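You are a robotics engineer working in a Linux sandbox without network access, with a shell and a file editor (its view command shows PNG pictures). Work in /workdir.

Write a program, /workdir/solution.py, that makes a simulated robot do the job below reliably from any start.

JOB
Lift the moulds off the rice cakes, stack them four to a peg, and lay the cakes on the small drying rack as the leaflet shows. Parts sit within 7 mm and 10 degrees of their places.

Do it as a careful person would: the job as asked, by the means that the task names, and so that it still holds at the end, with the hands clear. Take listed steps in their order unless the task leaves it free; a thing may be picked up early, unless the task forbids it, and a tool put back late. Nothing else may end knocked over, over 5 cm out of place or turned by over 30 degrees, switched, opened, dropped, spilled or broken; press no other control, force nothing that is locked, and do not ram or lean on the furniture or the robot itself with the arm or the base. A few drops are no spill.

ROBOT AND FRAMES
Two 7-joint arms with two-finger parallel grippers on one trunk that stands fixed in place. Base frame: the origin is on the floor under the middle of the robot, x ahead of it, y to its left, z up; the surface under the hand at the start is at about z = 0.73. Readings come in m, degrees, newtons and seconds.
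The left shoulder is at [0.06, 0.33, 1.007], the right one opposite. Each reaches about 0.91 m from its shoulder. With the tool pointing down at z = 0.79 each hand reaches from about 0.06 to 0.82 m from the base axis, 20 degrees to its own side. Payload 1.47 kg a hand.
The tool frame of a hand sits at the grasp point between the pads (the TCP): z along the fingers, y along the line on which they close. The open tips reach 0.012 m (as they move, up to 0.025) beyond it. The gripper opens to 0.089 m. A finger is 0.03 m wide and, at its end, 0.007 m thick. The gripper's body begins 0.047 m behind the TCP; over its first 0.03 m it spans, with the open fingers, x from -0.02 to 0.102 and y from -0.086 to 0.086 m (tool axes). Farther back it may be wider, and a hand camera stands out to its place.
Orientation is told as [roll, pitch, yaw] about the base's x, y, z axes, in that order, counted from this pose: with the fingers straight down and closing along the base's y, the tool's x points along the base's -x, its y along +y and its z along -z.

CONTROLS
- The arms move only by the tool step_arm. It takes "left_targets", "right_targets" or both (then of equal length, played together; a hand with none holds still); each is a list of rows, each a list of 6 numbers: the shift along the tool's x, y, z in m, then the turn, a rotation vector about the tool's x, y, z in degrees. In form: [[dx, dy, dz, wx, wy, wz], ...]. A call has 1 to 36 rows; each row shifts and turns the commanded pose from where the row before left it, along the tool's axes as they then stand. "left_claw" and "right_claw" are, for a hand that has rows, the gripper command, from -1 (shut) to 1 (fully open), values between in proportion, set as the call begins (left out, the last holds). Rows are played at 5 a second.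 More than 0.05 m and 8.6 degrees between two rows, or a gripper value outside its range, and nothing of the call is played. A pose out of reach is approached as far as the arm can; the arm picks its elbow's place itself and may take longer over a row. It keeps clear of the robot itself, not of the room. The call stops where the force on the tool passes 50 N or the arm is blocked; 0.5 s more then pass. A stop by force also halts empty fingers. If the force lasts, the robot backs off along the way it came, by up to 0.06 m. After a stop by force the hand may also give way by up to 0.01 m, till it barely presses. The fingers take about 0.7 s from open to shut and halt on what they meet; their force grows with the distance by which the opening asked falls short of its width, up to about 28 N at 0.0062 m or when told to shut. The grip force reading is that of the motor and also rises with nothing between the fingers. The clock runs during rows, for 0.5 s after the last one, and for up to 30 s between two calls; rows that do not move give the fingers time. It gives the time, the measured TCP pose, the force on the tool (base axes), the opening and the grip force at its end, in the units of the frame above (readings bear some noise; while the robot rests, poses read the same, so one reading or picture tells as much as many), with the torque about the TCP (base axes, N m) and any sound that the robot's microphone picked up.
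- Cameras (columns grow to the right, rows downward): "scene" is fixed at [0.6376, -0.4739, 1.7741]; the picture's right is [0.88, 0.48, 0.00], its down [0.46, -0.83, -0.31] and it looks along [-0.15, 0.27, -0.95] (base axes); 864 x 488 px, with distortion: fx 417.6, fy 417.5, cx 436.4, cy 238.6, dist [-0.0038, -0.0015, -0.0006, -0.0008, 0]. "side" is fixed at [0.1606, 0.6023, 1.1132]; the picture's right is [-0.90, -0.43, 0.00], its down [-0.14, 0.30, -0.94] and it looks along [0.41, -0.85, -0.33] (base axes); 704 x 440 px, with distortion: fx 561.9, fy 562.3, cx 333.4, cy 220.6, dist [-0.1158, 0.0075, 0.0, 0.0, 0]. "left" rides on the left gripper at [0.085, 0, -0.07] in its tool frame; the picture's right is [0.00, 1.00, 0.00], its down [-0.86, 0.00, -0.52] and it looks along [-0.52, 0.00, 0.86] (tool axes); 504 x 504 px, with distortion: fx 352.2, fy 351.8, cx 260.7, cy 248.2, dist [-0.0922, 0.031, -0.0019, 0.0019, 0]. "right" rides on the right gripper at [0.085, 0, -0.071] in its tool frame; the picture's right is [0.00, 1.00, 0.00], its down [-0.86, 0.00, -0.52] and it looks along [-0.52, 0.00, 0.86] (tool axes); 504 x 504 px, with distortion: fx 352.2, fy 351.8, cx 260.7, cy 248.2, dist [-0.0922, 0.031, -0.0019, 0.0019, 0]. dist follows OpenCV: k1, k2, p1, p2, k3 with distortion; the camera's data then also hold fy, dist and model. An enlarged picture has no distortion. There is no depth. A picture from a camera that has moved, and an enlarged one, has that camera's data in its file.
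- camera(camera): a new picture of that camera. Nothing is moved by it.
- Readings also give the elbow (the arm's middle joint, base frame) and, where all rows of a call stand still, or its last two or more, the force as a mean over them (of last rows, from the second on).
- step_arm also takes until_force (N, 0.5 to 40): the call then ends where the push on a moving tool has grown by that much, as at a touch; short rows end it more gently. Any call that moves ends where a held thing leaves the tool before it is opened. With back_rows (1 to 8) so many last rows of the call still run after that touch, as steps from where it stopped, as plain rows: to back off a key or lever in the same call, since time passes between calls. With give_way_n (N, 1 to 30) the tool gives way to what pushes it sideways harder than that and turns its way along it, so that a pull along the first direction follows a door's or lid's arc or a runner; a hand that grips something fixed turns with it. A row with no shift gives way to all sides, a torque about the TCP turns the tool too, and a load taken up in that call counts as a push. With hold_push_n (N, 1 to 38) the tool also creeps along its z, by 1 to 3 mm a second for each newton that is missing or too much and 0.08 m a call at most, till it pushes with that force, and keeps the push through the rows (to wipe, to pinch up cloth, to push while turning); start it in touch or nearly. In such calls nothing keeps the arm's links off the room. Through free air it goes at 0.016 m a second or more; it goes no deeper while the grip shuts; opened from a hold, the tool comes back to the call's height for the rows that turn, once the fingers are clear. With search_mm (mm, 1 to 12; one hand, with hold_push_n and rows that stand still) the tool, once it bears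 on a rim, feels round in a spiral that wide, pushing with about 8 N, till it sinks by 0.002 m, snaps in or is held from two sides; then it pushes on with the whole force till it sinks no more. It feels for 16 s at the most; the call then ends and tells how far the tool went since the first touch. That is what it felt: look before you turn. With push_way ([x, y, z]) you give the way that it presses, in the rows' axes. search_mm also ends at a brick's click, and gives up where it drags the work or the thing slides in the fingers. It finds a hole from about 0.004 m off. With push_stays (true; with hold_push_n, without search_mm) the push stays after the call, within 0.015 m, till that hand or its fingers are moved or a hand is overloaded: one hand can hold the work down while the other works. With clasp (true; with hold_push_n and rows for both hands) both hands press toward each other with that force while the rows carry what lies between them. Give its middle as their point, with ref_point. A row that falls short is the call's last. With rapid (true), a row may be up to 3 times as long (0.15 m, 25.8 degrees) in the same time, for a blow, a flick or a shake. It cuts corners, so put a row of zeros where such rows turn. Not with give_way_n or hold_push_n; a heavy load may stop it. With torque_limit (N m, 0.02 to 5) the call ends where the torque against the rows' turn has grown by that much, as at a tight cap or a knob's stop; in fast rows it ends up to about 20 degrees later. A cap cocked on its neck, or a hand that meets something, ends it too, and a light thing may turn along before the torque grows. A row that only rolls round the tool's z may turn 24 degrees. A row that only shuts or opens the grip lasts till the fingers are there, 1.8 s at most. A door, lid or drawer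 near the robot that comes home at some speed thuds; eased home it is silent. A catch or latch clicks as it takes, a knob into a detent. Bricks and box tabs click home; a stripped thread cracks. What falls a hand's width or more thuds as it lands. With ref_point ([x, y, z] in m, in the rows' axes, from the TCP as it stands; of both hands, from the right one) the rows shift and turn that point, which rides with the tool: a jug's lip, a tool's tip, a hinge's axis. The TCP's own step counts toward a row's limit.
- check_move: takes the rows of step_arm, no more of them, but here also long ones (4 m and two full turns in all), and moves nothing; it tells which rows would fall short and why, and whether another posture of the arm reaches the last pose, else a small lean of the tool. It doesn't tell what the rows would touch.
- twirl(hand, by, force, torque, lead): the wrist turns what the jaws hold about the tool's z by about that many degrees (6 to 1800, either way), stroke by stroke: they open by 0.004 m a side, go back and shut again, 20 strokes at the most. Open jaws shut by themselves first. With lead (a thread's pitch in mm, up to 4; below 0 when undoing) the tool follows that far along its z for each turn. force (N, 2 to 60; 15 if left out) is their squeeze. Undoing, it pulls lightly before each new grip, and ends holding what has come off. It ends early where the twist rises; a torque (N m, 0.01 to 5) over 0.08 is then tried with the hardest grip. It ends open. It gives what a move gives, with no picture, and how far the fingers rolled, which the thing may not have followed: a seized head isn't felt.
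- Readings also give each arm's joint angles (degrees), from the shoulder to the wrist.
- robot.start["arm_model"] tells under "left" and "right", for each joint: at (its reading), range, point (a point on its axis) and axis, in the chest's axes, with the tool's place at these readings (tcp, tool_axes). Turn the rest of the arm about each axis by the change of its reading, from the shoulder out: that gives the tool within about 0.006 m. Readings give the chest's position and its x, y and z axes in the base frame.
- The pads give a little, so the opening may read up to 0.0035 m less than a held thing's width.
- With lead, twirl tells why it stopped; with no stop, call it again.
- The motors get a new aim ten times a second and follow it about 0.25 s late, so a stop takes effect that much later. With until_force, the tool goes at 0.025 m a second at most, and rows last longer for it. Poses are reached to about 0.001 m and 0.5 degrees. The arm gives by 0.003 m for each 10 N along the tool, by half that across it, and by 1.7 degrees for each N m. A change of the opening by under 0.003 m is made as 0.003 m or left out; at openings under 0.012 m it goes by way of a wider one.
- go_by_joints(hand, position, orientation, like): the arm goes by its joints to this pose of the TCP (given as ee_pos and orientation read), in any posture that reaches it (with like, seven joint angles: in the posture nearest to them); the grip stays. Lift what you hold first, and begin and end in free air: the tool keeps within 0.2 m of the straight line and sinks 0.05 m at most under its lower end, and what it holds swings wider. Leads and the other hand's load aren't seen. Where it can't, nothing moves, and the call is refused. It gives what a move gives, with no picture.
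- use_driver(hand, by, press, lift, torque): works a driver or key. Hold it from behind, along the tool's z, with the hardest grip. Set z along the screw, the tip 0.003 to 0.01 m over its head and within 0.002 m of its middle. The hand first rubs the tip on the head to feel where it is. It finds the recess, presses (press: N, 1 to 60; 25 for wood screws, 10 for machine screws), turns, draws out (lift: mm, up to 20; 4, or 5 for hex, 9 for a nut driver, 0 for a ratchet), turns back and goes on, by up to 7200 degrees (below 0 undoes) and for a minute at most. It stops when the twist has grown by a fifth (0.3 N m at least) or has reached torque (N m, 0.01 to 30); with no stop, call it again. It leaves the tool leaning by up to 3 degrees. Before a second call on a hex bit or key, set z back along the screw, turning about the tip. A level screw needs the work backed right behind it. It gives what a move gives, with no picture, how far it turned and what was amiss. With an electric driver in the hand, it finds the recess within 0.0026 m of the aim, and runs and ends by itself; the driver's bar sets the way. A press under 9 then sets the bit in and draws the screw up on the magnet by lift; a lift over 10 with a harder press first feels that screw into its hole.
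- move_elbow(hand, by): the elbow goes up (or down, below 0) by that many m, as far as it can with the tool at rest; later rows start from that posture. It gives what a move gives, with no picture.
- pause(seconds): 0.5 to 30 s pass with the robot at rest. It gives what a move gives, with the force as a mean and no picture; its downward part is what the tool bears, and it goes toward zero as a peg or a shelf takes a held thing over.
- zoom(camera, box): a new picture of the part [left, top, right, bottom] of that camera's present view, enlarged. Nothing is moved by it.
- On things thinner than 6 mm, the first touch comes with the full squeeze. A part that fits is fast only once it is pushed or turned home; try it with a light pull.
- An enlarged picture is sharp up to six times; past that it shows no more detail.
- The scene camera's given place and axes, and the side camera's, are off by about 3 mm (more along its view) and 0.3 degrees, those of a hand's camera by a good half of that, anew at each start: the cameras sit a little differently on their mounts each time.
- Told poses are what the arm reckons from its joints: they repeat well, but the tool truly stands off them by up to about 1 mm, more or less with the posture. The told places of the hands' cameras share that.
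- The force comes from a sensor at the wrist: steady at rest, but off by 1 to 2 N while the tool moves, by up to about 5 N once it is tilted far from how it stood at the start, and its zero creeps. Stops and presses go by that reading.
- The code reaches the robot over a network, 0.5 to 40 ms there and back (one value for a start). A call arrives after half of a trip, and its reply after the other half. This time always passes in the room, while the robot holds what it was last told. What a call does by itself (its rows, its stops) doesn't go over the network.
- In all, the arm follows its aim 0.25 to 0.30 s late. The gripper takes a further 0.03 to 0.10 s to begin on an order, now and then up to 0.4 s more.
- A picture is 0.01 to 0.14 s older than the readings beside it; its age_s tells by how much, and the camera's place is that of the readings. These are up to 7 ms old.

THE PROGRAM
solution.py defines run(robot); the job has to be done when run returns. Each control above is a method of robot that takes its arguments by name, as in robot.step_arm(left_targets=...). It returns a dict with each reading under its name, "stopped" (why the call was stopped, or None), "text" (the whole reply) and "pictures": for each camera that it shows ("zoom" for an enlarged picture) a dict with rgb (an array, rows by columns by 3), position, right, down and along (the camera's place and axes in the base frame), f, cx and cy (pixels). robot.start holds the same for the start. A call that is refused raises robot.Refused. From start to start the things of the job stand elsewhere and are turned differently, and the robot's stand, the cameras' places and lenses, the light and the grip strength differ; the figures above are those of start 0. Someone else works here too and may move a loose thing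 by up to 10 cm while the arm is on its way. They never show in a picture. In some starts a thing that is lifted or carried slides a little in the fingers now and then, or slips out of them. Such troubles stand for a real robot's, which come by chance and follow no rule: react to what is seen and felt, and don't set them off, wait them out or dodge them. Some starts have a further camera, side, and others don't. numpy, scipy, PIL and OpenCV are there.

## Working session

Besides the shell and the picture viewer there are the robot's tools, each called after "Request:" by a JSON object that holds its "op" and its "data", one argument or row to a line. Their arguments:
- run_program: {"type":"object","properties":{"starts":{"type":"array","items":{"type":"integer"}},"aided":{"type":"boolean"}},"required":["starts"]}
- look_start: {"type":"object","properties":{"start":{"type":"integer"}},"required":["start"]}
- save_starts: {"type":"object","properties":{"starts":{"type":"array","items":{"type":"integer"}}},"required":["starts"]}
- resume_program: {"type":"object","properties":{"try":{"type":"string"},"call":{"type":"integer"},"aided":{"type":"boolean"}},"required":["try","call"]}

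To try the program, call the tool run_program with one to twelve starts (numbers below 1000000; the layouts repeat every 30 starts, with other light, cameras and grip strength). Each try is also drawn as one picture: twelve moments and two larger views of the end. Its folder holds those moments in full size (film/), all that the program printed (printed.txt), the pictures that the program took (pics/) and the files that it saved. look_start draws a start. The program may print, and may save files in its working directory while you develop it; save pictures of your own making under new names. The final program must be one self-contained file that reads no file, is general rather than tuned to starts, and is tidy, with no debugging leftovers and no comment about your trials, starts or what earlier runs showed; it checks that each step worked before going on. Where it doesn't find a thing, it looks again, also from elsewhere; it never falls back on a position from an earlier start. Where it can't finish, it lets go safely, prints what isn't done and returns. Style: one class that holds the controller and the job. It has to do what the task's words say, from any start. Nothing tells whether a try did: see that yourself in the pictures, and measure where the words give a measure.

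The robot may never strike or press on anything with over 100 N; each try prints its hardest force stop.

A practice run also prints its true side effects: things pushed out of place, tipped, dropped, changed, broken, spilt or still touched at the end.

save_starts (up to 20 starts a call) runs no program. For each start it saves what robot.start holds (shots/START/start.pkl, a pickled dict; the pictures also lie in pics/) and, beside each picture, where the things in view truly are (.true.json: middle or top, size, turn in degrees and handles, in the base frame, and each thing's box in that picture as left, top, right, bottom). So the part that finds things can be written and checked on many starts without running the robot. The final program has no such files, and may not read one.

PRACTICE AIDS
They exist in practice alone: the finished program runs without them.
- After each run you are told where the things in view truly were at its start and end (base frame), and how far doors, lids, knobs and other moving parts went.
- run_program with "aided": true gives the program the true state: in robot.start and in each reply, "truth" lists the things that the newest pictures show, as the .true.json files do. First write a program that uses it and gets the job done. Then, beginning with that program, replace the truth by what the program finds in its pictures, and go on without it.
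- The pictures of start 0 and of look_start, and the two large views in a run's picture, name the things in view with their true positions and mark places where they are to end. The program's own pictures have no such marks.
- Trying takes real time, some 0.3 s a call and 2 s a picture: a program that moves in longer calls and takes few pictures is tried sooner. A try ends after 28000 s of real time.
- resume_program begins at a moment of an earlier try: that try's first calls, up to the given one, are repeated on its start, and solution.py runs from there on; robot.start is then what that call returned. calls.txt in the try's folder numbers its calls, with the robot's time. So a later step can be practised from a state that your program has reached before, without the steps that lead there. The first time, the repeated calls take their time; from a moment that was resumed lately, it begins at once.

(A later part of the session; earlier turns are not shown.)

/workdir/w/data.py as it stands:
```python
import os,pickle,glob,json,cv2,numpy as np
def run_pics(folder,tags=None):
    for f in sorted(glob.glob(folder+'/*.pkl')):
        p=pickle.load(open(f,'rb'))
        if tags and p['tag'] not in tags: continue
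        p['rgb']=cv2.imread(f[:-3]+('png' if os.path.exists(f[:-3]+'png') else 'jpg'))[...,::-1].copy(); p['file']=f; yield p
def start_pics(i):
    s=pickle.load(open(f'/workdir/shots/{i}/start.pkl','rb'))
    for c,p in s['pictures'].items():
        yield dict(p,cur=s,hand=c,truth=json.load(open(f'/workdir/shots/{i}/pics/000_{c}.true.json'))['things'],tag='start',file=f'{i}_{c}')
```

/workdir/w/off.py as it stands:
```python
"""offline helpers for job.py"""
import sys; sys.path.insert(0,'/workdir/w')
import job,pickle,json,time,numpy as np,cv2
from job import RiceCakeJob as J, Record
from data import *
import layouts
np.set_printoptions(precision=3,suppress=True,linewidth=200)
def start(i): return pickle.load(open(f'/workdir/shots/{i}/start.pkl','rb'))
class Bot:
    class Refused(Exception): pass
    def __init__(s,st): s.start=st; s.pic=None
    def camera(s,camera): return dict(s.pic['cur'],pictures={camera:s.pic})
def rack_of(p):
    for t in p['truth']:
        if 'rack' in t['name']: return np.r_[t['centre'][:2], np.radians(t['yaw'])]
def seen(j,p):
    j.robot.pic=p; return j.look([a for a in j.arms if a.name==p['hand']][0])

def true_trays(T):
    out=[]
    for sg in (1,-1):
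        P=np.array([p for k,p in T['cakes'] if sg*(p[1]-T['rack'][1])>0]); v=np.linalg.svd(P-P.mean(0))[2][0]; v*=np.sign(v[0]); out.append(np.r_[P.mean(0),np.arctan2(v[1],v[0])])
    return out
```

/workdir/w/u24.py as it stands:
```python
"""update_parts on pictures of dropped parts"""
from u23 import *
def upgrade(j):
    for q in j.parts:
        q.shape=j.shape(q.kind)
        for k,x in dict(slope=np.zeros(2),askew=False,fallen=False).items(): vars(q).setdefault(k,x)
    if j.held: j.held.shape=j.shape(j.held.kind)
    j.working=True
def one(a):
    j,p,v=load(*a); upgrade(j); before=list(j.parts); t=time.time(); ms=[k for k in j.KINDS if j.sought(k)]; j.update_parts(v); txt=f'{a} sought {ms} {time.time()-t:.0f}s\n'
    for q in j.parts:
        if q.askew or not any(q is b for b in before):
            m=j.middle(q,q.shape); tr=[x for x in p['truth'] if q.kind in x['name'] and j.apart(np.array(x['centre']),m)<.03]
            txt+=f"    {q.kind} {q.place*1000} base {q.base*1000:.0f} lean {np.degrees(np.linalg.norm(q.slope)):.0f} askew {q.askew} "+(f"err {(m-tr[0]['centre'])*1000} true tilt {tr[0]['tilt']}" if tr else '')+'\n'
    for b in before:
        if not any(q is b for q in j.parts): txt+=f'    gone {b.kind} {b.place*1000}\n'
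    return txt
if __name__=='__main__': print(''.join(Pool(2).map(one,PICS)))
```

View /tmp/a.png

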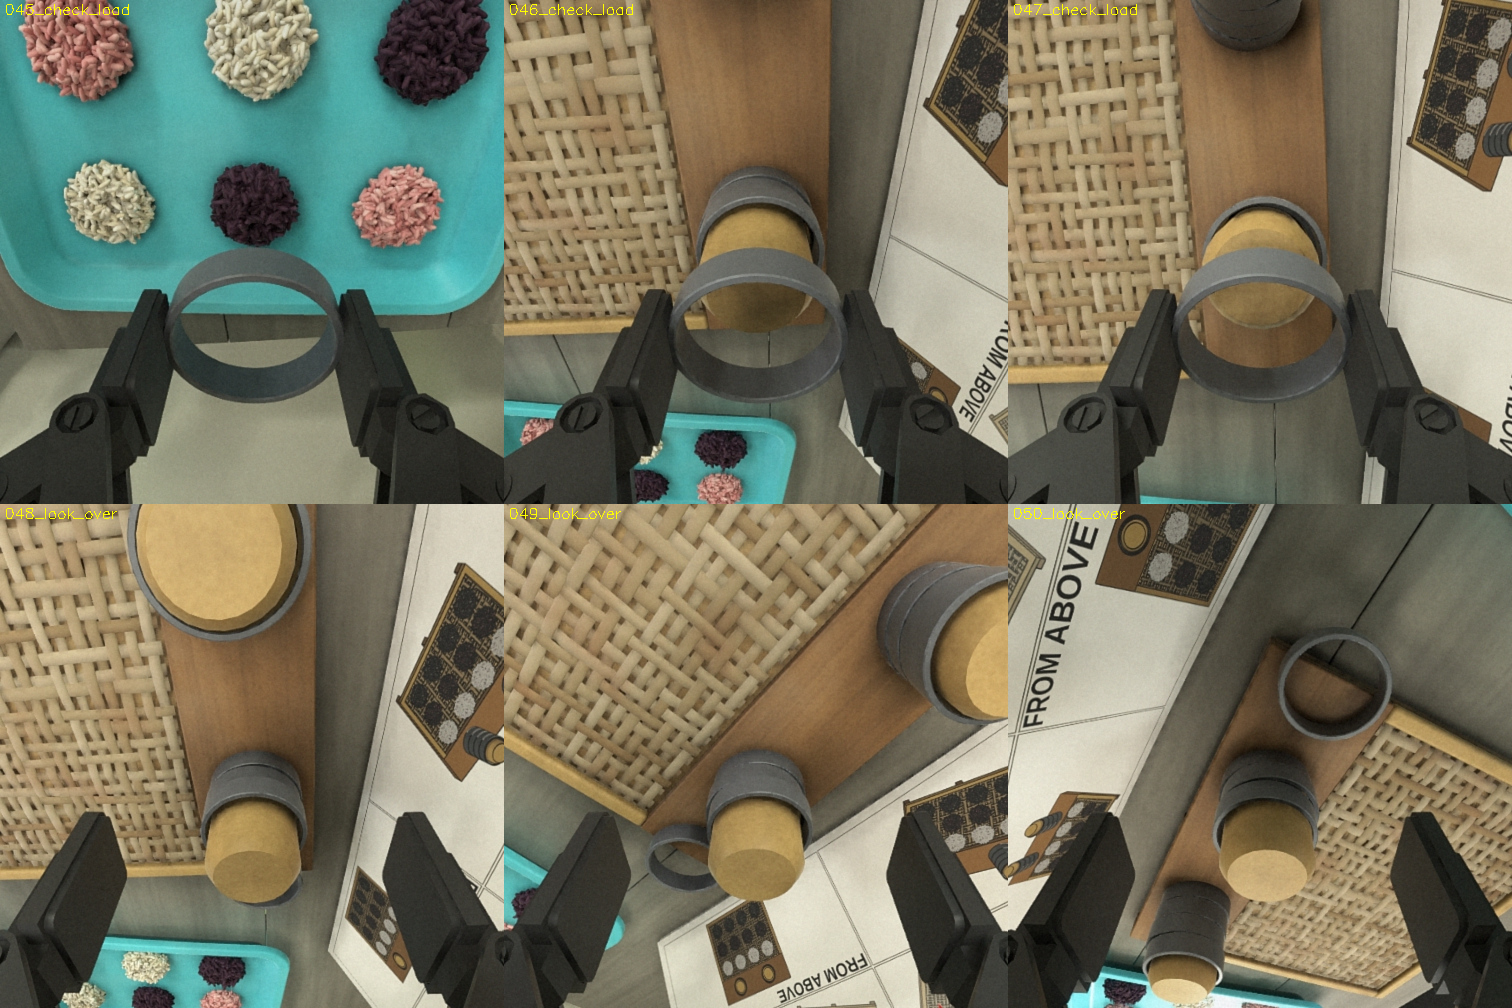

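```bash
cd /workdir; grep -H "in hand" runs/*/log.txt | python3 -c "
import sys,re
import numpy as np
n=0
for l in sys.stdin:
    m=re.findall(r'\[([^\]]*)\]',l)
    if len(m)<2: continue
    a,b=[np.array(x.split(),float) for x in m[:2]]
    if len(a)!=4: continue
    n+=1
    if np.abs(a-b)[:3].max()>3.5 or abs(a[3]-b[3])>5: print(l.strip()[5:])
print(n)
"; cat w/u35.py | head -50; ls runs | cut -c1-3 | uniq -c | tr '\n' ' '
```

```text
011_start3/log.txt:    in hand [-0.8  0.  19.6 12. ] -> [ 1.6 -2.4 15.7 12.9]
012_start3/log.txt:    in hand [-0.1  0.  17.7  4. ] -> [ 2.3 -0.3 12.9  5. ]
013_start10/log.txt:    in hand [ 0.   0.  16.7  0. ] -> [-2.6 -1.2 20.3  1.8]
013_start10/log.txt:    in hand [ 0.1  0.  17.7 -4. ] -> [-1.9 -0.  22.9 -2.1]
013_start10/log.txt:    in hand [ 0.   0.  16.7  0. ] -> [-2.2 -0.  21.4  1.9]
013_start10/log.txt:    in hand [-0.1  0.  17.7  4. ] -> [-4.9  0.1 21.5  6. ]
013_start10/log.txt:    in hand [ 0.   0.  16.7  0. ] -> [-3.6 -0.5 22.8  1.3]
013_start14/log.txt:    in hand [-0.4  0.  18.7  8. ] -> [-4.   0.8 21.3 10.1]
013_start14/log.txt:    in hand [-1.9  0.8 19.2  5.1] -> [-2.   1.1 18.5 19.6]
013_start9/log.txt:    in hand [ 0.5  0.5 15.1  1.9] -> [ 7.3 -1.8 16.8 -7.1]
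013_start9/log.txt:    in hand [ 7.3 -1.8 16.8 -7.1] -> [-3.3  1.4 12.9 34.4]
013_start9/log.txt:    in hand [-3.3  1.4 12.9 16. ] -> [-32.4   1.8  19.1  41.5]
013_start9/log.txt:    in hand [-32.4   1.8  19.1  16. ] -> [-30.6   0.4  21.5  38.8]
013_start9/log.txt:    in hand [ 2.1  0.5 14.5  1.8] -> [  0.4   0.4  14.8 -23.3]
013_start9/log.txt:    in hand [-0.4  0.  18.7  8. ] -> [ 2.5 -0.9 14.7 10.1]
015_start22/log.txt:    in hand [-1.4  0.  20.4 16. ] -> [ 8.9 -1.4 38.  27.7]
015_start22/log.txt:    in hand [ 8.9 -1.4 38.  16. ] -> [ 0.4  1.4 39.8 48.8]
015_start25/log.txt:    in hand [ 0.   0.  16.7  0. ] -> [ 3.3  1.3 33.5 17.9]
015_start25/log.txt:    in hand [ 3.3  1.3 33.5 17.9] -> [ 3.7 -0.7 41.7 20.5]
015_start25/log.txt:    in hand [ 3.7 -0.7 41.7 20.5] -> [ 4.8 -0.7 46.5 24. ]
015_start25/log.txt:    in hand [ 4.8 -0.7 46.5 24. ] -> [ 1.7  1.3 51.1 22.4]
017_start26/log.txt:    in hand [-0.4 -0.  18.7  8. ] -> [ -2.9   0.4  20.5 -24.3]
017_start26/log.txt:    in hand [ -2.9   0.4  20.5 -16. ] -> [ -2.9   1.5  19.1 -25.1]
017_start27/log.txt:    in hand [ 0.4  0.  18.7 -8. ] -> [  2.    0.9  13.8 -13.1]
017_start28/log.txt:    in hand [-0.8  0.  19.6 12. ] -> [ 0.2 -1.2 18.4 47.9]
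017_start28/log.txt:    in hand [ 0.2 -1.2 18.4 16. ] -> [-0.  -1.2 18.3 47.8]
017_start3/log.txt:    in hand [  1.4  -0.   20.4 -16. ] -> [ 1.8  0.3 19.1 27.1]
017_start3/log.txt:    in hand [ 1.8  0.3 19.1 16. ] -> [ 2.7  0.5 18.5 25.6]
018_start10/log.txt:    in hand [ 0.   0.  16.7  0. ] -> [ -2.1  -0.3  19.5 -20.6]
018_start12/log.txt:    in hand [ 0.   0.  16.7  0. ] -> [-0.3 -0.  16.3 -7.6]
018_start20/log.txt:    in hand [-0.4  0.  21.7  4. ] -> [-1.2  0.6 21.8 29.2]
018_start20/log.txt:    in hand [-1.2  0.6 21.8 16. ] -> [-1.  0. 22. 29.]
018_start23/log.txt:    in hand [-1.  -0.  22.7  8. ] -> [ -6.   -0.6  18.4 -10.4]
018_start23/log.txt:    in hand [ -6.   -0.6  18.4 -10.4] -> [-9.7  1.5 23.9 30.6]
018_start26/log.txt:    in hand [  3.6   0.   28.1 -16. ] -> [  5.4  -1.   26.9 -36.2]
018_start26/log.txt:    in hand [  5.4  -1.   26.9 -16. ] -> [  2.1  -0.   30.4 -34.7]
018_start7/log.txt:    in hand [-0.4  0.  18.7  8. ] -> [-0.5  0.1 18.9  0.7]
018_start7/log.txt:    in hand [-1.4 -0.  20.4 16. ] -> [-0.4  0.  19.7 -8.8]
019_start1/log.txt:    in hand [-2.  -0.2 18.3 -2.7] -> [ 8.5 -1.3 29.6 22.6]
019_start1/log.txt:    in hand [ 8.5 -1.3 29.6 22.6] -> [ 4.7 -3.8 31.1 49.5]
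019_start1/log.txt:    in hand [ 4.7 -3.8 31.1 16. ] -> [ 5.7 -2.5 34.5 21.3]
019_start1/log.txt:    in hand [ 0.   0.  16.7  0. ] -> [ 0.2  1.6 17.4 30.1]
019_start1/log.txt:    in hand [ 0.2  1.6 17.4 16. ] -> [ 0.4  1.3 17.8 30.5]
019_start1/log.txt:    in hand [-0.4  0.  21.7  4. ] -> [ -3.9  -2.2  25.4 -20.6]
019_start1/log.txt:    in hand [ -3.9  -2.2  25.4 -16. ] -> [-1.5 -1.1 29.4  2.3]
019_start12/log.txt:    in hand [ 0.   0.  16.7  0. ] -> [-0.2 -0.4 17.   8. ]
019_start12/log.txt:    in hand [ 0.   0.  16.7  0. ] -> [-0.2  0.4 16.5 31.9]
019_start12/log.txt:    in hand [-0.2  0.4 16.5 16. ] -> [ 0.4  0.8 17.1 32.8]
019_start2/log.txt:    in hand [ 0.   0.  16.7  0. ] -> [ 1.3  0.3 15.9 24.3]
019_start2/log.txt:    in hand [ 1.3  0.3 15.9 16. ] -> [ 1.1  0.1 16.2 23.5]
019_start2/log.txt:    in hand [ 1.   0.  22.7 -8. ] -> [ 2.3 -0.  21.9 22.9]
019_start2/log.txt:    in hand [ 2.3 -0.  21.9 16. ] -> [ 2.4 -0.2 22.3 24. ]
019_start6/log.txt:    in hand [-1.1 -2.  15.7 -4. ] -> [-5.8 -4.1 20.3 -3.8]
019_start6/log.txt:    in hand [-5.8 -4.1 20.3 -3.8] -> [-1.5 -1.3 16.4 25.3]
019_start6/log.txt:    in hand [-1.5 -1.3 16.4 16. ] -> [-0.1 -0.8 16.5 23.8]
019_start6/log.txt:    in hand [ 1.  -0.  22.7 -8. ] -> [10.6 -7.4 20.7 -2.4]
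019_start6/log.txt:    in hand [10.6 -7.4 20.7 -2.4] -> [15.6 -6.9 16.5 -2.1]
021_start114/log.txt:    in hand [-0.6  1.1 17.3  0.8] -> [ 8.8  1.2 31.6 21.2]
977
"""benchmark of the fallen-mould finder"""
from u24 import *
import collections,sys
L=pickle.load(open('fallen.pkl','rb')); G=collections.defaultdict(list)
for r,i,n,t in L: G[(r,i,tuple(np.round(t['centre'],2)))].append((r,i,n,t))
def choose():
    out=[]
    for k,l in G.items():
        ap=[x for x in l if glob.glob(f'/workdir/runs/{x[0]}_start{x[1]}/{x[2]:03d}_approach.pkl')]
        ap=sorted(ap,key=lambda x:np.linalg.norm(np.array(pickle.load(open(glob.glob(f'/workdir/runs/{x[0]}_start{x[1]}/{x[2]:03d}_approach.pkl')[0],'rb'))['position'])[:2]-x[3]['centre'][:2]))[:3]
        ot=[x for x in l if x not in ap]
        out+=ap+[ot[q] for q in sorted(set(np.linspace(0,len(ot)-1,min(3,len(ot))).astype(int)))]
    return out
def prep(a,cls=None):
    r,i,n,t=a; j,p,v=load(i,n,r); upgrade(j)
    if cls: j.__class__=cls
    for peg in j.to_base(j.rack,j.PEGS): j.hide_post(v,peg,.0315,.018,.092)
    return j,p,v
if __name__=='__main__':
    I=[];S=[]
    for a in choose():
        j,p,v=prep(a); c=np.array(a[3]['centre']); q=Record(place=c[:2],base=c[2]-.7375)
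        if not j.in_plain_sight(v,q): continue
        S.append(a); x=np.clip(j.project(v,c).astype(int),0,503); r=int(352*.045/np.linalg.norm(c-v.position))
        cut=lambda im:cv2.resize(np.pad(im,((r,r),(r,r),(0,0)))[x[1]:x[1]+2*r,x[0]:x[0]+2*r],(80,80),interpolation=cv2.INTER_AREA)
        g=lambda im:cv2.cvtColor(np.clip(im*255,0,255).astype(np.uint8),cv2.COLOR_GRAY2BGR)
        I.append(np.vstack([cut(p['rgb'][...,::-1]),cut(g(j.tints(v)['mould']))]))
    pickle.dump(S,open('bench.pkl','wb')); print(len(S)); I+=[I[0]*0]*(-len(I)%24)
    cv2.imwrite('/tmp/a.png',np.vstack([np.hstack(I[k:k+24]) for k in range(0,len(I),24)]))
      1 003       1 004       1 005       1 006       1 007       3 008       3 009       6 010       1 011       2 012       8 013       8 014       6 015       4 016       6 017       8 018       8 019      10 020      10 021 
```

```bash
cd /workdir; grep -n -B8 -A10 "w0.0397 g13.9" runs/021_*/log.txt | cut -c1-230
```

```text
runs/021_start111/log.txt-364-    mv r t=414.9 [  0.287  -0.535   1.01  267.901   0.   ] ok err[-0.2 -0.4 -1.7] F[0.3, -0.5, -0.3] w0.0563 g0.0 J[ -37  -34   -4  141   -2   73 -128] {'opening': None}  
runs/021_start111/log.txt-365-  raise_elbow -> None 
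runs/021_start111/log.txt-366-    mv l t=419.1 [ 0.606  0.101  0.86  52.266  0.   ] ok err[-0.5 -0.3 -0.1] F[0.1, -0.6, 0.2] w0.0632 g0.1 J[  48   33  -31   94   20   58 -117] {'opening': 0.064}  
runs/021_start111/log.txt-367-  look 66 approach left
runs/021_start111/log.txt-368-    mv l t=423.7 [ 0.607  0.102  0.784 52.266  0.   ] ok err[-0.5  0.1 -0.7] F[0.0, -0.5, 0.6] w0.0632 g0.0 J[  45   40  -27   97   22   49 -119] {'guard': 3.0, 'step': 0.012}  
runs/021_start111/log.txt-369-  look 67 approach left
runs/021_start111/log.txt-370-    mv l t=426.6 [ 0.607  0.102  0.759 52.266  0.   ] ok err[-0.3  0.   0. ] F[0.1, -0.2, 0.4] w0.0632 g0.0 J[  45   43  -27   97   25   47 -120] {'guard': 3.0, 'step': 0.004}  
runs/021_start111/log.txt-371-  approach -> True 
runs/021_start111/log.txt:372:    mv l t=428.5 [ 0.607  0.102  0.759 52.266  0.   ] ok err[-0.2  0.   0.6] F[-0.7, 0.0, 3.4] w0.0397 g13.9 J[  45   43  -27   97   25   47 -120] {'opening': 0.043}  
runs/021_start111/log.txt-373-    jaws w0.0435 g2.2 F[0.0, -0.3, 0.1]
runs/021_start111/log.txt-374-    mv l t=431.2 [ 0.607  0.102  0.785 52.266  0.   ] ok err[-0.2 -0.2  0.1] F[0.1, -0.2, -0.1] w0.0435 g2.7 J[  46   40  -27   96   23   49 -119] {'step': 0.008}  
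runs/021_start111/log.txt-375-    mv l t=432.7 [ 0.607  0.102  0.86  52.266  0.   ] ok err[-0.3 -0.1 -0.3] F[-0.2, -0.3, -0.1] w0.0435 g3.2 J[  48   33  -31   94   20   58 -117] {}  
runs/021_start111/log.txt-376-  look 68 check_load left
runs/021_start111/log.txt-377-  pick -> True 
runs/021_start111/log.txt-378-    mv l t=436.7 [ 0.289 -0.265  0.86  96.086  0.   ] ok err[-0.1 -0.2  0. ] F[0.1, -0.3, -0.2] w0.0435 g2.5 J[ 88  42 -28  79  20  64 -26] {'opening': None}  
runs/021_start111/log.txt-379-  look 69 check_load left
runs/021_start111/log.txt-380-    weave fit 0.78 shift [0. 0.] 0.0
runs/021_start111/log.txt-381-    mv l t=441.1 [ 0.289 -0.264  0.795 96.086  0.   ] ok err[-0.1 -0.1 -1. ] F[0.1, -0.2, -0.2] w0.0435 g1.8 J[ 88  47 -27  82  23  57 -28] {'guard': 3.0, 'step': 0.012}  
runs/021_start111/log.txt-382-  look 70 check_load left
```

```bash
cd /workdir; ls runs | head -12; for d in runs/00[1-4]*; do echo == $d; ls $d; head -c 1800 $d/printed.txt; done; ls w
```

```text
003_start0
004_start0
005_start1
006_start0
007_start0
008_start0
008_start2
008_start7
009_start0
009_start2
009_start7
010_start0
== runs/003_start0
calls.txt
film
film.png
pics
printed.txt
r0.pkl
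r0.png
rz0.pkl
rz0.png
rz1.pkl
rz1.png
rz2.pkl
rz2.png
rz3.pkl
rz3.png
solution.py
z_scene.pkl
z_scene.png
z_side.pkl
z_side.png
1.83 times; it has an f, cx and cy of its own
dict_keys(['stopped', 'text', '1.83 times; it has an f, cx and cy of its own', 'truth', 'pictures'])
clock: 3.3
left_ee_pos: [0.4599, 0.0466, 1.0095]
left_orientation: [0.1, 0.0, -0.1]
left_wrist_force: [-0.1, 0.4, 0.3]
left_torque: [-0.06, 0.0, 0.0]
left_grip_width: 0.0888
left_grasp_force: 0.1
left_joint angles: [29.1, 2.7, 6.4, 106.8, -0.4, 70.6, -144.5]
left_elbow: [0.1151, 0.293, 1.297]
right_ee_pos: [0.7006, -0.28, 1.0999]
right_orientation: [0.1, -14.8, -0.2]
right_wrist_force: [0.4, -0.2, 0.2]
right_torque: [0.02, 0.06, 0.01]
right_grip_width: 0.0888
right_grasp_force: 0.1
right_joint angles: [-131.3, -56.5, 82.6, 65.9, 67.0, 95.3, 157.1]
right_elbow: [0.258, -0.1839, 1.1751]
right joints allow a turn about the tool's z of: [20.0, -350.0]
chest position: [-0.0001, -0.0, 1.0068]
chest axes: [[1.0, 0.0001, 0.0], [-0.0001, 1.0, 0.0], [0.0, 0.0, 1.0]] [] 3.4845142364501953
taken
{'position': array([ 0.6005, -0.2791,  1.1482]), 'right': array([0.0033, 1.    , 0.0034]), 'down': array([ 0.6952, -0.0047,  0.7188]), 'along': array([ 0.7188, -0.    , -0.6952]), 'f': 662.5, 'cx': 520.3, 'cy': 295.4, 'age_s': 0.03, 'rgb': (504, 504, 3)}
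{'position': array([ 0.6004, -0.2791,  1.1482]), 'right': array([0.0031, 1.    , 0.0035]), 'down': array([ 0.695 , -0.0046,  0.719 ]), 'along': array([ 7.19e-01,  2.00e-04, -6.95e-01]), 'f': 685.5, 'cx': 270.5, 'cy': 296.5, 'age_s': 0.036, 'rgb': (504, 504, 3)}
{'position': array([ 0.6004, -0.2791,  1.1482]), 'right': array([0.0028, 1.    , 0.0035]), 'down': array([ 0.6949, -0.0045,  0.7191]), 'along': array([ 7.191e-01,  4.000e-04, -6.949e-01]), 'f': 672.2, 'cx': 17.6, 'cy': 295.7, 'age_s': 0.043, 'rgb': (504, 504, 3)}
{'position': array([ 0.6004, -0.279 ,  1.1482]), 'right': array([0.0026, 1.  == runs/004_start0
calls.txt
film
film.png
pics
printed.txt
r0.pkl
r0.png
rz00.pkl
rz00.png
rz01.pkl
rz01.png
rz02.pkl
rz02.png
rz03.pkl
rz03.png
rz04.pkl
rz04.png
rz05.pkl
rz05.png
rz10.pkl
rz10.png
rz11.pkl
rz11.png
rz12.pkl
rz12.png
rz13.pkl
rz13.png
rz14.pkl
rz14.png
rz15.pkl
rz15.png
rz20.pkl
rz20.png
rz21.pkl
rz21.png
rz22.pkl
rz22.png
rz23.pkl
rz23.png
rz24.pkl
rz24.png
rz25.pkl
rz25.png
rz30.pkl
rz30.png
rz31.pkl
rz31.png
rz32.pkl
rz32.png
rz33.pkl
rz33.png
rz34.pkl
rz34.png
rz35.pkl
rz35.png
solution.py
clock: 3.4
left_ee_pos: [0.4599, 0.0465, 1.0095]
left_orientation: [0.1, 0.0, -0.1]
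left_wrist_force: [0.0, 0.3, 0.1]
left_torque: [-0.04, -0.02, 0.0]
left_grip_width: 0.0888
left_grasp_force: 0.1
left_joint angles: [29.1, 2.7, 6.4, 106.8, -0.4, 70.6, -144.5]
left_elbow: [0.1151, 0.293, 1.297]
right_ee_pos: [0.7203, -0.2106, 1.0799]
right_orientation: [-0.2, -23.8, 0.0]
right_wrist_force: [0.1, -0.1, 0.4]
right_torque: [0.02, 0.02, 0.02]
right_grip_width: 0.0888
right_grasp_force: 0.1
right_joint angles: [-122.2, -37.2, 111.3, 78.1, 37.7, 63.5, 171.2]
right_elbow: [0.204, -0.1929, 1.2291]
right joints allow a turn about the tool's z of: [10.0, -360.0]
chest position: [-0.0001, -0.0, 1.0068]
chest axes: [[1.0, 0.0, 0.0], [0.0, 1.0, 0.0], [0.0, 0.0, 1.0]] [] 3.0135791301727295
taken
a.png
acc.py
b.png
bench.pkl
c.png
chk.py
col.py
data.py
dbg.py
dims.py
e020.txt
ends.py
exp_grip.py
exp_grip2.py
fake.py
fallen.pkl
geo.py
job.py
job_v1.py
job_v2.py
job_v3.py
job_v4.py
job_v5.py
layouts.py
leaf.png
leaf_c.png
leaf_s.png
leafgeo.py
m0.png
m1.png
m2.png
m3.png
m4.png
mk.sh
mm.py
mont.py
off.py
proto.py
res.pkl
rings.pkl
see.py
stitch.py
sum.sh
t1.py
t2.py
t3.py
t4.py
t5.py
t6.py
t7.py
t8.py
t9.py
u1.py
u10.py
u11.py
u12.py
u13.py
u14.py
u15.py
u16.py
u17.py
u18.py
u19.py
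u2.py
u20.py
u21.py
u22.py
u23.py
u24.py
u25.py
u26.py
u27.py
u28.py
u29.py
u3.py
u30.py
u31.py
u32.py
u33.py
u34.py
u35.py
u36.py
u37.py
u38.py
u39.py
u4.py
u40.py
u41.py
u5.py
u6.py
u7.py
u8.py
u9.py
xlib.py
```

```bash
cd /workdir; cat w/u24.py | head -60; cat w/u23.py | head -40; sed -n 1,12p runs/021_start111/calls.txt | cut -c1-200; grep -n "42[5-9]\.\|43[0-1]\." runs/021_start111/calls.txt | cut -c1-260
```

```text
"""update_parts on pictures of dropped parts"""
from u23 import *
def upgrade(j):
    for q in j.parts:
        q.shape=j.shape(q.kind)
        for k,x in dict(slope=np.zeros(2),askew=False,fallen=False).items(): vars(q).setdefault(k,x)
    if j.held: j.held.shape=j.shape(j.held.kind)
    j.working=True
def one(a):
    j,p,v=load(*a); upgrade(j); before=list(j.parts); t=time.time(); ms=[k for k in j.KINDS if j.sought(k)]; j.update_parts(v); txt=f'{a} sought {ms} {time.time()-t:.0f}s\n'
    for q in j.parts:
        if q.askew or not any(q is b for b in before):
            m=j.middle(q,q.shape); tr=[x for x in p['truth'] if q.kind in x['name'] and j.apart(np.array(x['centre']),m)<.03]
            txt+=f"    {q.kind} {q.place*1000} base {q.base*1000:.0f} lean {np.degrees(np.linalg.norm(q.slope)):.0f} askew {q.askew} "+(f"err {(m-tr[0]['centre'])*1000} true tilt {tr[0]['tilt']}" if tr else '')+'\n'
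    for b in before:
        if not any(q is b for q in j.parts): txt+=f'    gone {b.kind} {b.place*1000}\n'
    return txt
if __name__=='__main__': print(''.join(Pool(2).map(one,PICS)))
"""prototype: seeds + 5-DoF mould fit"""
from off import *
import glob
from multiprocessing import Pool
from scipy.spatial.transform import Rotation
np.set_printoptions(precision=1)
PICS=[(22,12),(22,25),(22,47),(25,17),(25,36),(25,41),(25,94),(26,37),(26,59),(26,104),(26,115),(27,22),(27,207),(27,212),(28,17),(28,37),(28,80),(28,102),(29,12),(29,22),(29,44),(29,66),(29,98),(26,60)]
def load(i,n,run='015'):
    d=f'/workdir/runs/{run}_start{i}'; f=glob.glob(f'{d}/{n:03d}_*.pkl')[0]; p=pickle.load(open(f,'rb')); p['rgb']=cv2.imread(f[:-3]+'jpg')[...,::-1].copy()
    j=J(Bot(start(i%30))); vars(j).update(p['state']); return j,p,seen(j,p)
def axes_of(lean): return Rotation.from_rotvec(np.c_[lean[:,1],-lean[:,0],0*lean[:,0]]).as_matrix().swapaxes(1,2)
def fit(j,v,g):
    c=j.at_height(g,.02); ray=c-v.position; ways=np.vstack([np.eye(3)[:2],ray/ray[2]])
    f=lambda P,gap:j.mould_edges(v,c+P[:,:3]@ways,axes_of(P[:,3:]),gap)
    best=max((j.fit_edges(f,(0,0,0,*l),(.003,.003,.006,.15,.15)) for l in [(0,0),*(.45*j.CIRCLE[::10])]),key=lambda r:r[1])
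    return c+best[0][:3]@ways,best[0][3:],best[1]
def one(a):
    j,p,v=load(*a); T=j.tints(v)['mould']; im=p['rgb'][...,::-1].copy(); txt=''
    for peg in j.to_base(j.rack,j.PEGS): j.hide_post(v,peg,.0315,.018,.092)
    for g in j.blobs(v,T,j.MOULD.bands):
        q=j.project(v,j.at_height(g,.02)).astype(int)
        if j.fit_part(v,'mould',T,g): cv2.circle(im,tuple(q),4,(0,255,0),-1); continue
        t=time.time(); m,l,s=fit(j,v,g); t=time.time()-t; A=axes_of(l[None])[0]
        rim=m+A[2]*.0075+.028*j.CIRCLE@A[:2]; tint=j.sample(v,T,rim)
        for r in j.project(v,rim): cv2.circle(im,tuple(np.round(r).astype(int)),1,(0,0,255),-1)
        cv2.putText(im,f'{s:.1f} {tint.mean():.1f}',tuple(q-[25,0]),0,.5,(0,255,255),2)
        tr=[x for x in p['truth'] if 'mould' in x['name'] and j.apart(np.array(x['centre']),m)<.03]
        txt+=f"{a} s{s:.2f} tint {tint.mean():.2f} z{(m[2]-.73)*1000:.0f} lean {np.degrees(np.linalg.norm(l)):.0f} "+(f"err {(m-tr[0]['centre'])*1000} true tilt {tr[0]['tilt']}" if tr else '')+f' {t:.1f}s\n'
    return im[:400,52:452],txt
if __name__=='__main__':
    R=Pool(2).map(one,PICS); print(''.join(r[1] for r in R)); I=[r[0] for r in R]
    cv2.imwrite('/tmp/a.png',np.vstack([np.hstack(I[k:k+5]+[I[0]*0]*(5-len(I[k:k+5]))) for k in range(0,25,5)]))
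1 0.1 s camera
2 3.0 s step_arm
3 3.0 s camera
4 6.3 s step_arm
5 6.3 s camera
6 11.2 s step_arm
7 11.2 s camera
8 18.4 s step_arm
9 20.5 s step_arm
10 20.5 s camera
11 21.5 s move_elbow
12 24.6 s step_arm
233:233 426.6 s step_arm
234:234 428.5 s step_arm
235:235 429.5 s pause
236:236 431.2 s step_arm
```

```bash
cd /workdir; cat w/exp_grip2.py | head -80; for d in runs/00[5-7]*; do echo == $d; head -c 3500 $d/printed.txt; done; cat w/off.py
```

```text
import time, pickle
from types import SimpleNamespace as Record
import cv2
import numpy as np
from scipy.optimize import linear_sum_assignment
from scipy.spatial.transform import Rotation

np.set_printoptions(precision=4, suppress=True, linewidth=200)

class Job:
    RACK_HALF = np.array([0.155, 0.150])
    MAT_MIDDLE, MAT_HALF = np.array([0.0, -0.034]), np.array([0.143, 0.104])
    MAT_TOP, FRAME_TOP, PEG_TOP = 0.014, 0.018, 0.092
    PEGS = np.array([[-0.070, 0.110], [0.070, 0.110]])
    PEG_RADIUS = 0.0245
    ROWS = {"black": 0.0345, "pink": -0.0345, "white": -0.104}
    COLUMNS = (-0.1045, -0.035, 0.035, 0.1045)
    TRAY_HALF, TRAY_CORNER, TRAY_FLOOR, TRAY_RIM = np.array([0.154, 0.111]), 0.035, 0.003, 0.028
    MOULD_RADIUS, MOULD_HEIGHT = 0.02925, 0.015
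    CAKE_RADIUS, CAKE_HEIGHT = 0.025, 0.018
    YAWS = np.arange(30.0, 331.0, 7.5)
    TILTS = np.array([0.0, 8.0, -8.0, 15.0, -15.0])
    CARRY = 0.130
    JAWS = {"mould": (0.071, 0.054, 0.0585, 0.066), "cake": (0.064, 0.045, 0.045, 0.056)}

    def __init__(self, robot):
        self.robot, self.reading = robot, robot.start
        self.table = 0.73
        self.arms = [self.new_arm(n) for n in ("left", "right")]

    def new_arm(self, name):
        model = self.reading["arm_model"][name]
        joints = np.array(model["point"])
        flange = np.array(model["tcp"]) - joints[4]
        along = flange @ np.array(model["tool_axes"])[:, 2]
        arm = Record(name=name, shoulder=joints[0] + self.reading["chest position"],
                     stretch=np.linalg.norm(joints[3] - joints[0]) + np.linalg.norm(joints[4] - joints[3]),
                     hand_length=along, wrist_offset=np.sqrt(flange @ flange - along ** 2))
        place, _ = self.measured(arm)
        yaw = self.bearing(arm, place) + 180 + model["axis"][6][2] * model["at"][6]
        arm.pose = np.r_[place, yaw, 0.0]
        self.resync(arm)
        return arm

    def read(self, arm, what): return self.reading[f"{arm.name}_{what}"]

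    def measured(self, arm):
        turn = Rotation.from_euler("xyz", self.read(arm, "orientation"), degrees=True)
        return np.array(self.read(arm, "ee_pos")), turn.as_matrix() * [-1, 1, -1]

    def resync(self, arm):
        place, arm.axes = self.measured(arm)
        _, tilt, yaw = self.read(arm, "orientation")
        arm.pose = np.r_[place, yaw + 360 * round((arm.pose[3] - yaw) / 360), tilt]

    @staticmethod
    def bearing(arm, place):
        return np.degrees(np.arctan2(place[..., 1] - arm.shoulder[1], place[..., 0] - arm.shoulder[0]))

    @staticmethod
    def tool_axes(pose):
        angles = np.asarray(pose)[..., [4, 3]]
        turn = Rotation.from_euler("yz", angles.reshape(-1, 2), degrees=True)
        return turn.as_matrix().reshape(angles.shape[:-1] + (3, 3)) * [-1, 1, -1]

    @staticmethod
    def tip(width): return 0.0255 - 2.97 * (width - 0.0227) ** 2

    def move(self, arm, *goals, width=None, guard=None):
        poses, start = [], arm.pose
        for goal in goals:
            way = goal - start
            if guard:
                shares = np.ones(int(np.linalg.norm(way[:3]) / 0.005) + 1)
            else:
                need = max(np.linalg.norm(way[:3]) / 0.04, np.hypot(*way[3:]) / 8)
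                shares = np.r_[0.4, np.ones(int(max(need, 0.2) + 0.2)), 0.4]
            poses += list(start + np.outer(np.cumsum(shares) / shares.sum(), way))
            start = goal
        poses.append(start)
== runs/005_start1
== runs/006_start0
go [ 0.76 -0.3   0.92] [0, -25, 0] 3.4s 3.5 [0.7597, -0.3, 0.9196] [0.1, -25.1, 0.0] F [0.1, 0.0, 0.4] w 0.0888 g 0.0 [15.9, 32.2, -16.0, 91.3, 12.5, 32.9, 175.1] None ["right joints allow a turn about the tool's z of"]
go [ 0.79 -0.25  0.98] [0, -25, 0] 1.6s 5.3 [0.7905, -0.2499, 0.9801] [0.0, -25.0, 0.0] F [0.1, -0.3, 0.1] w 0.0888 g 0.1 [28.7, 39.8, -32.3, 73.2, 23.1, 47.9, 175.1] None ["right joints allow a turn about the tool's z of"]
go [ 0.62 -0.18  1.05] [0, 0, 0] 2.1s 7.6 [0.6205, -0.1795, 1.0508] [-0.2, 0.1, 0.0] F [0.1, -0.1, 0.2] w 0.0888 g 0.1 [59.3, 37.8, -69.7, 73.5, 34.9, 91.3, 175.2] None ["right joints allow a turn about the tool's z of"]
go [ 0.62 -0.18  1.05] [0, 25, 0] 1.6s 9.0 [0.62, -0.1793, 1.0504] [0.0, 14.3, 0.1] F [0.1, 0.4, 0.4] w 0.0888 g 0.0 [35.7, 60.0, -87.7, 36.2, 68.2, 126.8, 175.2] None ['right hand out of reach, approached as far as the arm can', "right joints allow a turn about the tool's z of"]
go [ 0.52 -0.18  0.92] [0, 0, 0] 2.3s 11.3 [0.5196, -0.1801, 0.9197] [0.0, 0.1, -0.1] F [0.4, 0.0, 0.3] w 0.0888 g 0.0 [88.2, 73.7, -104.2, 112.4, 69.4, 96.4, 152.7] None ["right joints allow a turn about the tool's z of"]
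go [ 0.5  -0.35  0.9 ] [0, -20, 55] 2.5s 14.1 [0.4998, -0.3494, 0.8999] [0.1, -20.1, 55.0] F [0.3, -0.3, 0.0] w 0.0888 g 0.1 [76.8, 57.4, -103.7, 132.4, 75.8, 85.3, 66.2] None ["right joints allow a turn about the tool's z of"]
go [ 0.62 -0.49  0.95] [0, 10, 0] 2.7s 16.9 [0.62, -0.4904, 0.9506] [0.1, 9.9, 0.1] F [0.2, 0.2, 0.0] w 0.0888 g 0.1 [27.7, 65.7, -89.7, 70.6, 59.7, 104.7, 134.1] None ["right joints allow a turn about the tool's z of"]
go [ 0.6  -0.49  0.83] [0, 0, 0] 1.6s 18.9 [0.5992, -0.4901, 0.8296] [-0.1, 0.1, -0.2] F [-0.1, -0.1, 0.3] w 0.0888 g 0.0 [41.6, 73.3, -86.8, 99.2, 73.8, 84.3, 123.9] None ["right joints allow a turn about the tool's z of"]
go [ 0.46 -0.22  1.  ] [0, 0, 0] 3.2s 22.2 [0.4601, -0.2206, 0.9998] [-0.1, 0.1, -0.2] F [0.3, 0.0, 0.0] w 0.0888 g 0.1 [93.2, 71.6, -118.2, 117.8, 59.5, 104.4, 146.9] None ["right joints allow a turn about the tool's z of"]
go [ 0.46 -0.2   1.05] [0, -59, 90] 4.4s 26.2 [0.4598, -0.2, 1.0504] [-0.1, -59.0, 90.3] F [0.3, 0.0, -0.3] w 0.0888 g 0.1 [94.3, 26.0, -116.5, 126.3, 71.8, 105.1, 52.0] None ["right joints allow a turn about the tool's z of"]
go [0.46   0.0465 1.01  ] [0, 0, 90] 2.8s 29.8 [0.46, 0.0465, 1.0096] [0.1, -0.2, 89.9] F [0.1, 0.0, 0.0] w 0.0888 g 0.0 [29.9, 2.7, 5.6, 106.7, -0.4, 70.8, -54.5] None ["left joints allow a turn about the tool's z of"]
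grip 0.0560 31.2 [0.4599, 0.0465, 1.0096] [0.1, -0.2, 89.8] F [0.1, 0.0, -0.1] w 0.056 g 0.1 [29.9, 2.7, 5.6, 106.7, -0.4, 70.8, -54.5] None ["left joints allow a turn about the tool's z of"]
grip 0.0660 32.4 [0.4599, 0.0465, 1.0096] [0.1, -0.2, 89.8] F [0.1, -0.1, -0.1] w 0.0659 g 0.1 [29.9, 2.7, 5.6, 106.7, -0.4, 70.8, -54.5] None ["left joints allow a turn about the tool's z of"]
grip 0.0000 34.0 [0.4599, 0.0465, 1.0096] [0.1, -0.2, 89.8] F [0.1, -0.1, 0.0] w 0.0 g 21.8 [29.9, 2.7, 5.6, 106.7, -0.4, 70.8, -54.5] None ["left joints allow a turn about the tool's z of"]
== runs/007_start0
grip 0.0890 1.0 [0.4496, -0.4568, 1.0164] [0.0, 0.0, 0.0] F [0.1, 0.0, 0.0] w 0.0888 g 0.1 [-76.3, -22.0, 50.5, 122.0, 17.6, 73.2, 146.8] None ["right joints allow a turn about the tool's z of"]
go [ 0.44 -0.3   0.81] [0, 0, 0] 1.8s 3.0 [0.4388, -0.2997, 0.8098] [-0.1, 0.2, -0.1] F [0.2, 0.0, 0.2] w 0.0888 g 0.1 [-84.8, -18.8, 91.7, 145.3, 31.0, 38.5, 161.8] None ["right joints allow a turn about the tool's z of"]
go [ 0.44 -0.3   0.76] [0, 0, 0] 1.2s 4.3 [0.4413, -0.3007, 0.7603] [0.0, 0.0, 0.0] F [0.0, 0.0, 0.1] w 0.0888 g 0.0 [-105.3, -24.2, 114.8, 144.5, 43.6, 32.6, 152.9] None ["right joints allow a turn about the tool's z of"]
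go [ 0.44 -0.3   0.73] [0, 0, 0] 3.6s 8.9 [0.4414, -0.3006, 0.7424] [0.0, 0.0, 0.0] F [0.1, 0.1, 0.4] w 0.0888 g 0.1 [-110.3, -27.0, 120.9, 143.7, 48.9, 31.1, 149.2] stopped in row 20 (right hand): the force on the tool changed by as much as was asked; the commanded pose now lies on the row's line, as far along as the tool got ["right joints allow a turn about the tool's z of", 'stopped in row 20 (right hand)']
TOUCH table89 9.9 [0.4413, -0.3006, 0.7424] [0.0, 0.0, 0.0] F [0.2, 0.0, 0.4] w 0.0888 g 0.1 [-110.3, -27.0, 120.9, 143.7, 48.9, 31.1, 149.2] None []
go [ 0.44 -0.3   0.83] [0, 0, 0] 1.3s 11.1 [0.4395, -0.2997, 0.8302] [0.0, -0.2, -0.1] F [-0.6, -0.3, -0.1] w 0.0888 g 0.0 [-77.8, -23.8, 83.5, 144.2, 35.2, 44.2, 158.5] None ["right joints allow a turn about the tool's z of"]
grip 0.0660 12.2 [0.4394, -0.2993, 0.8303] [0.0, -0.2, -0.1] F [0.2, 0.0, 0.2] w 0.0659 g 0.2 [-77.7, -23.9, 83.4, 144.2, 35.2, 44.2, 158.5] None ["right joints allow a turn about the tool's z of"]
go [ 0.44 -0.3   0.81] [0, 0, 0] 0.7s 13.0 [0.4407, -0.3004, 0.8094] [0.0, -0.1, -0.1] F [0.5, -0.5, 0.8] w 0.0659 g 0.1 [-85.5, -22.0, 92.3, 144.7, 35.7, 40.0, 158.2] None ["right joints allow a turn about the tool's z of"]
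go [ 0.44 -0.3   0.76] [0, 0, 0] 1.3s 14.3 [0.4392, -0.2997, 0.7604] [0.1, 0.0, 0.4] F [0.3, -0.3, 0.0] w 0.0659 g 0.0 [-104.0, -24.6, 113.8, 144.7, 44.6, 33.0, 151.8] None ["right joints allow a turn about the tool's z of"]
go [ 0.44 -0.3   0.73] [0, 0, 0] 2.9s 17.3 [0.4398, -0.3002, 0.7498] [0.1, 0.0, 0.4] F [0.4, -0.2, 0.4] w 0.0659 g 0.0 [-107.2, -26.3, 117.5, 144.2, 47.7, 32.1, 149.6] stopped in row 12 (right hand): the force on the tool changed by as much as was asked; the commanded pose now lies on the row's line, as far along as the tool got ["right joints allow a turn about the tool's z of", 'stopped in row 12 (right hand)']
TOUCH table66 18.4 [0.4398, -0.3001, 0.7499] [0.1, 0.0, 0.4] F [0.4, -0.2, 0.4] w 0.0659 g 0.0 [-107.2, -26.2, 117.5, 144.2, 47.7, 32.1, 149.6] None []
go [ 0.44 -0.3   0.83] [0, 0, 0] 1.3s 19.5 [0.4398, -0.2994, 0.8302] [0.1, -0.1, -0.1] F [0.0, -0.3, -0.1] w 0.0659 g 0.0 [-77.5, -22.8, 83.3, 144.3, 34.0, 43.7, 159.3] None ["right joints allow a turn about the tool's z of"]
grip 0.0500 20.7 [0.44, -0.2994, 0.8302] [0.1, -0.1, -0.1] F [0.1, -0.3, 0.0] w 0.05 g 0.0 [-77.7, -22.8, 83.4, 144.2, 33.9, 43.8, 159.4] None ["right joints allow a turn about the tool's z of"]
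go [ 0.44 -0.3   0.81] [0, 0, 0] 0.8s 21.4 [0.4392, -0.3002, 0.8101] [0.1, 0.0, -0.2] F [0.1, 0.0, -0.2] w 0.05 g 0.1 [-84.7, -21.9, 91.5, 144.9, 35.5, 40.2, 158.4] None ["right joints allow a turn about the tool's z of"]
go [ 0.44 -0.3   0.76] [0, 0, 0] 1.5s 22.8 [0.4403, -0.3005, 0.7591] [-0.2, 0.4, -0.1] F [0.2, -0.1, 0.0] w 0.05 g 0.0 [-104.8, -25.2, 114.4, 144.2, 44.5, 33.5, 152.4] None ["right joints allow a turn about """offline helpers for job.py"""
import sys; sys.path.insert(0,'/workdir/w')
import job,pickle,json,time,numpy as np,cv2
from job import RiceCakeJob as J, Record
from data import *
import layouts
np.set_printoptions(precision=3,suppress=True,linewidth=200)
def start(i): return pickle.load(open(f'/workdir/shots/{i}/start.pkl','rb'))
class Bot:
    class Refused(Exception): pass
    def __init__(s,st): s.start=st; s.pic=None
    def camera(s,camera): return dict(s.pic['cur'],pictures={camera:s.pic})
def rack_of(p):
    for t in p['truth']:
        if 'rack' in t['name']: return np.r_[t['centre'][:2], np.radians(t['yaw'])]
def seen(j,p):
    j.robot.pic=p; return j.look([a for a in j.arms if a.name==p['hand']][0])

def true_trays(T):
    out=[]
    for sg in (1,-1):
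        P=np.array([p for k,p in T['cakes'] if sg*(p[1]-T['rack'][1])>0]); v=np.linalg.svd(P-P.mean(0))[2][0]; v*=np.sign(v[0]); out.append(np.r_[P.mean(0),np.arctan2(v[1],v[0])])
    return outhead: cannot open 'runs/005_start1/printed.txt' for reading: No such file or directory
```

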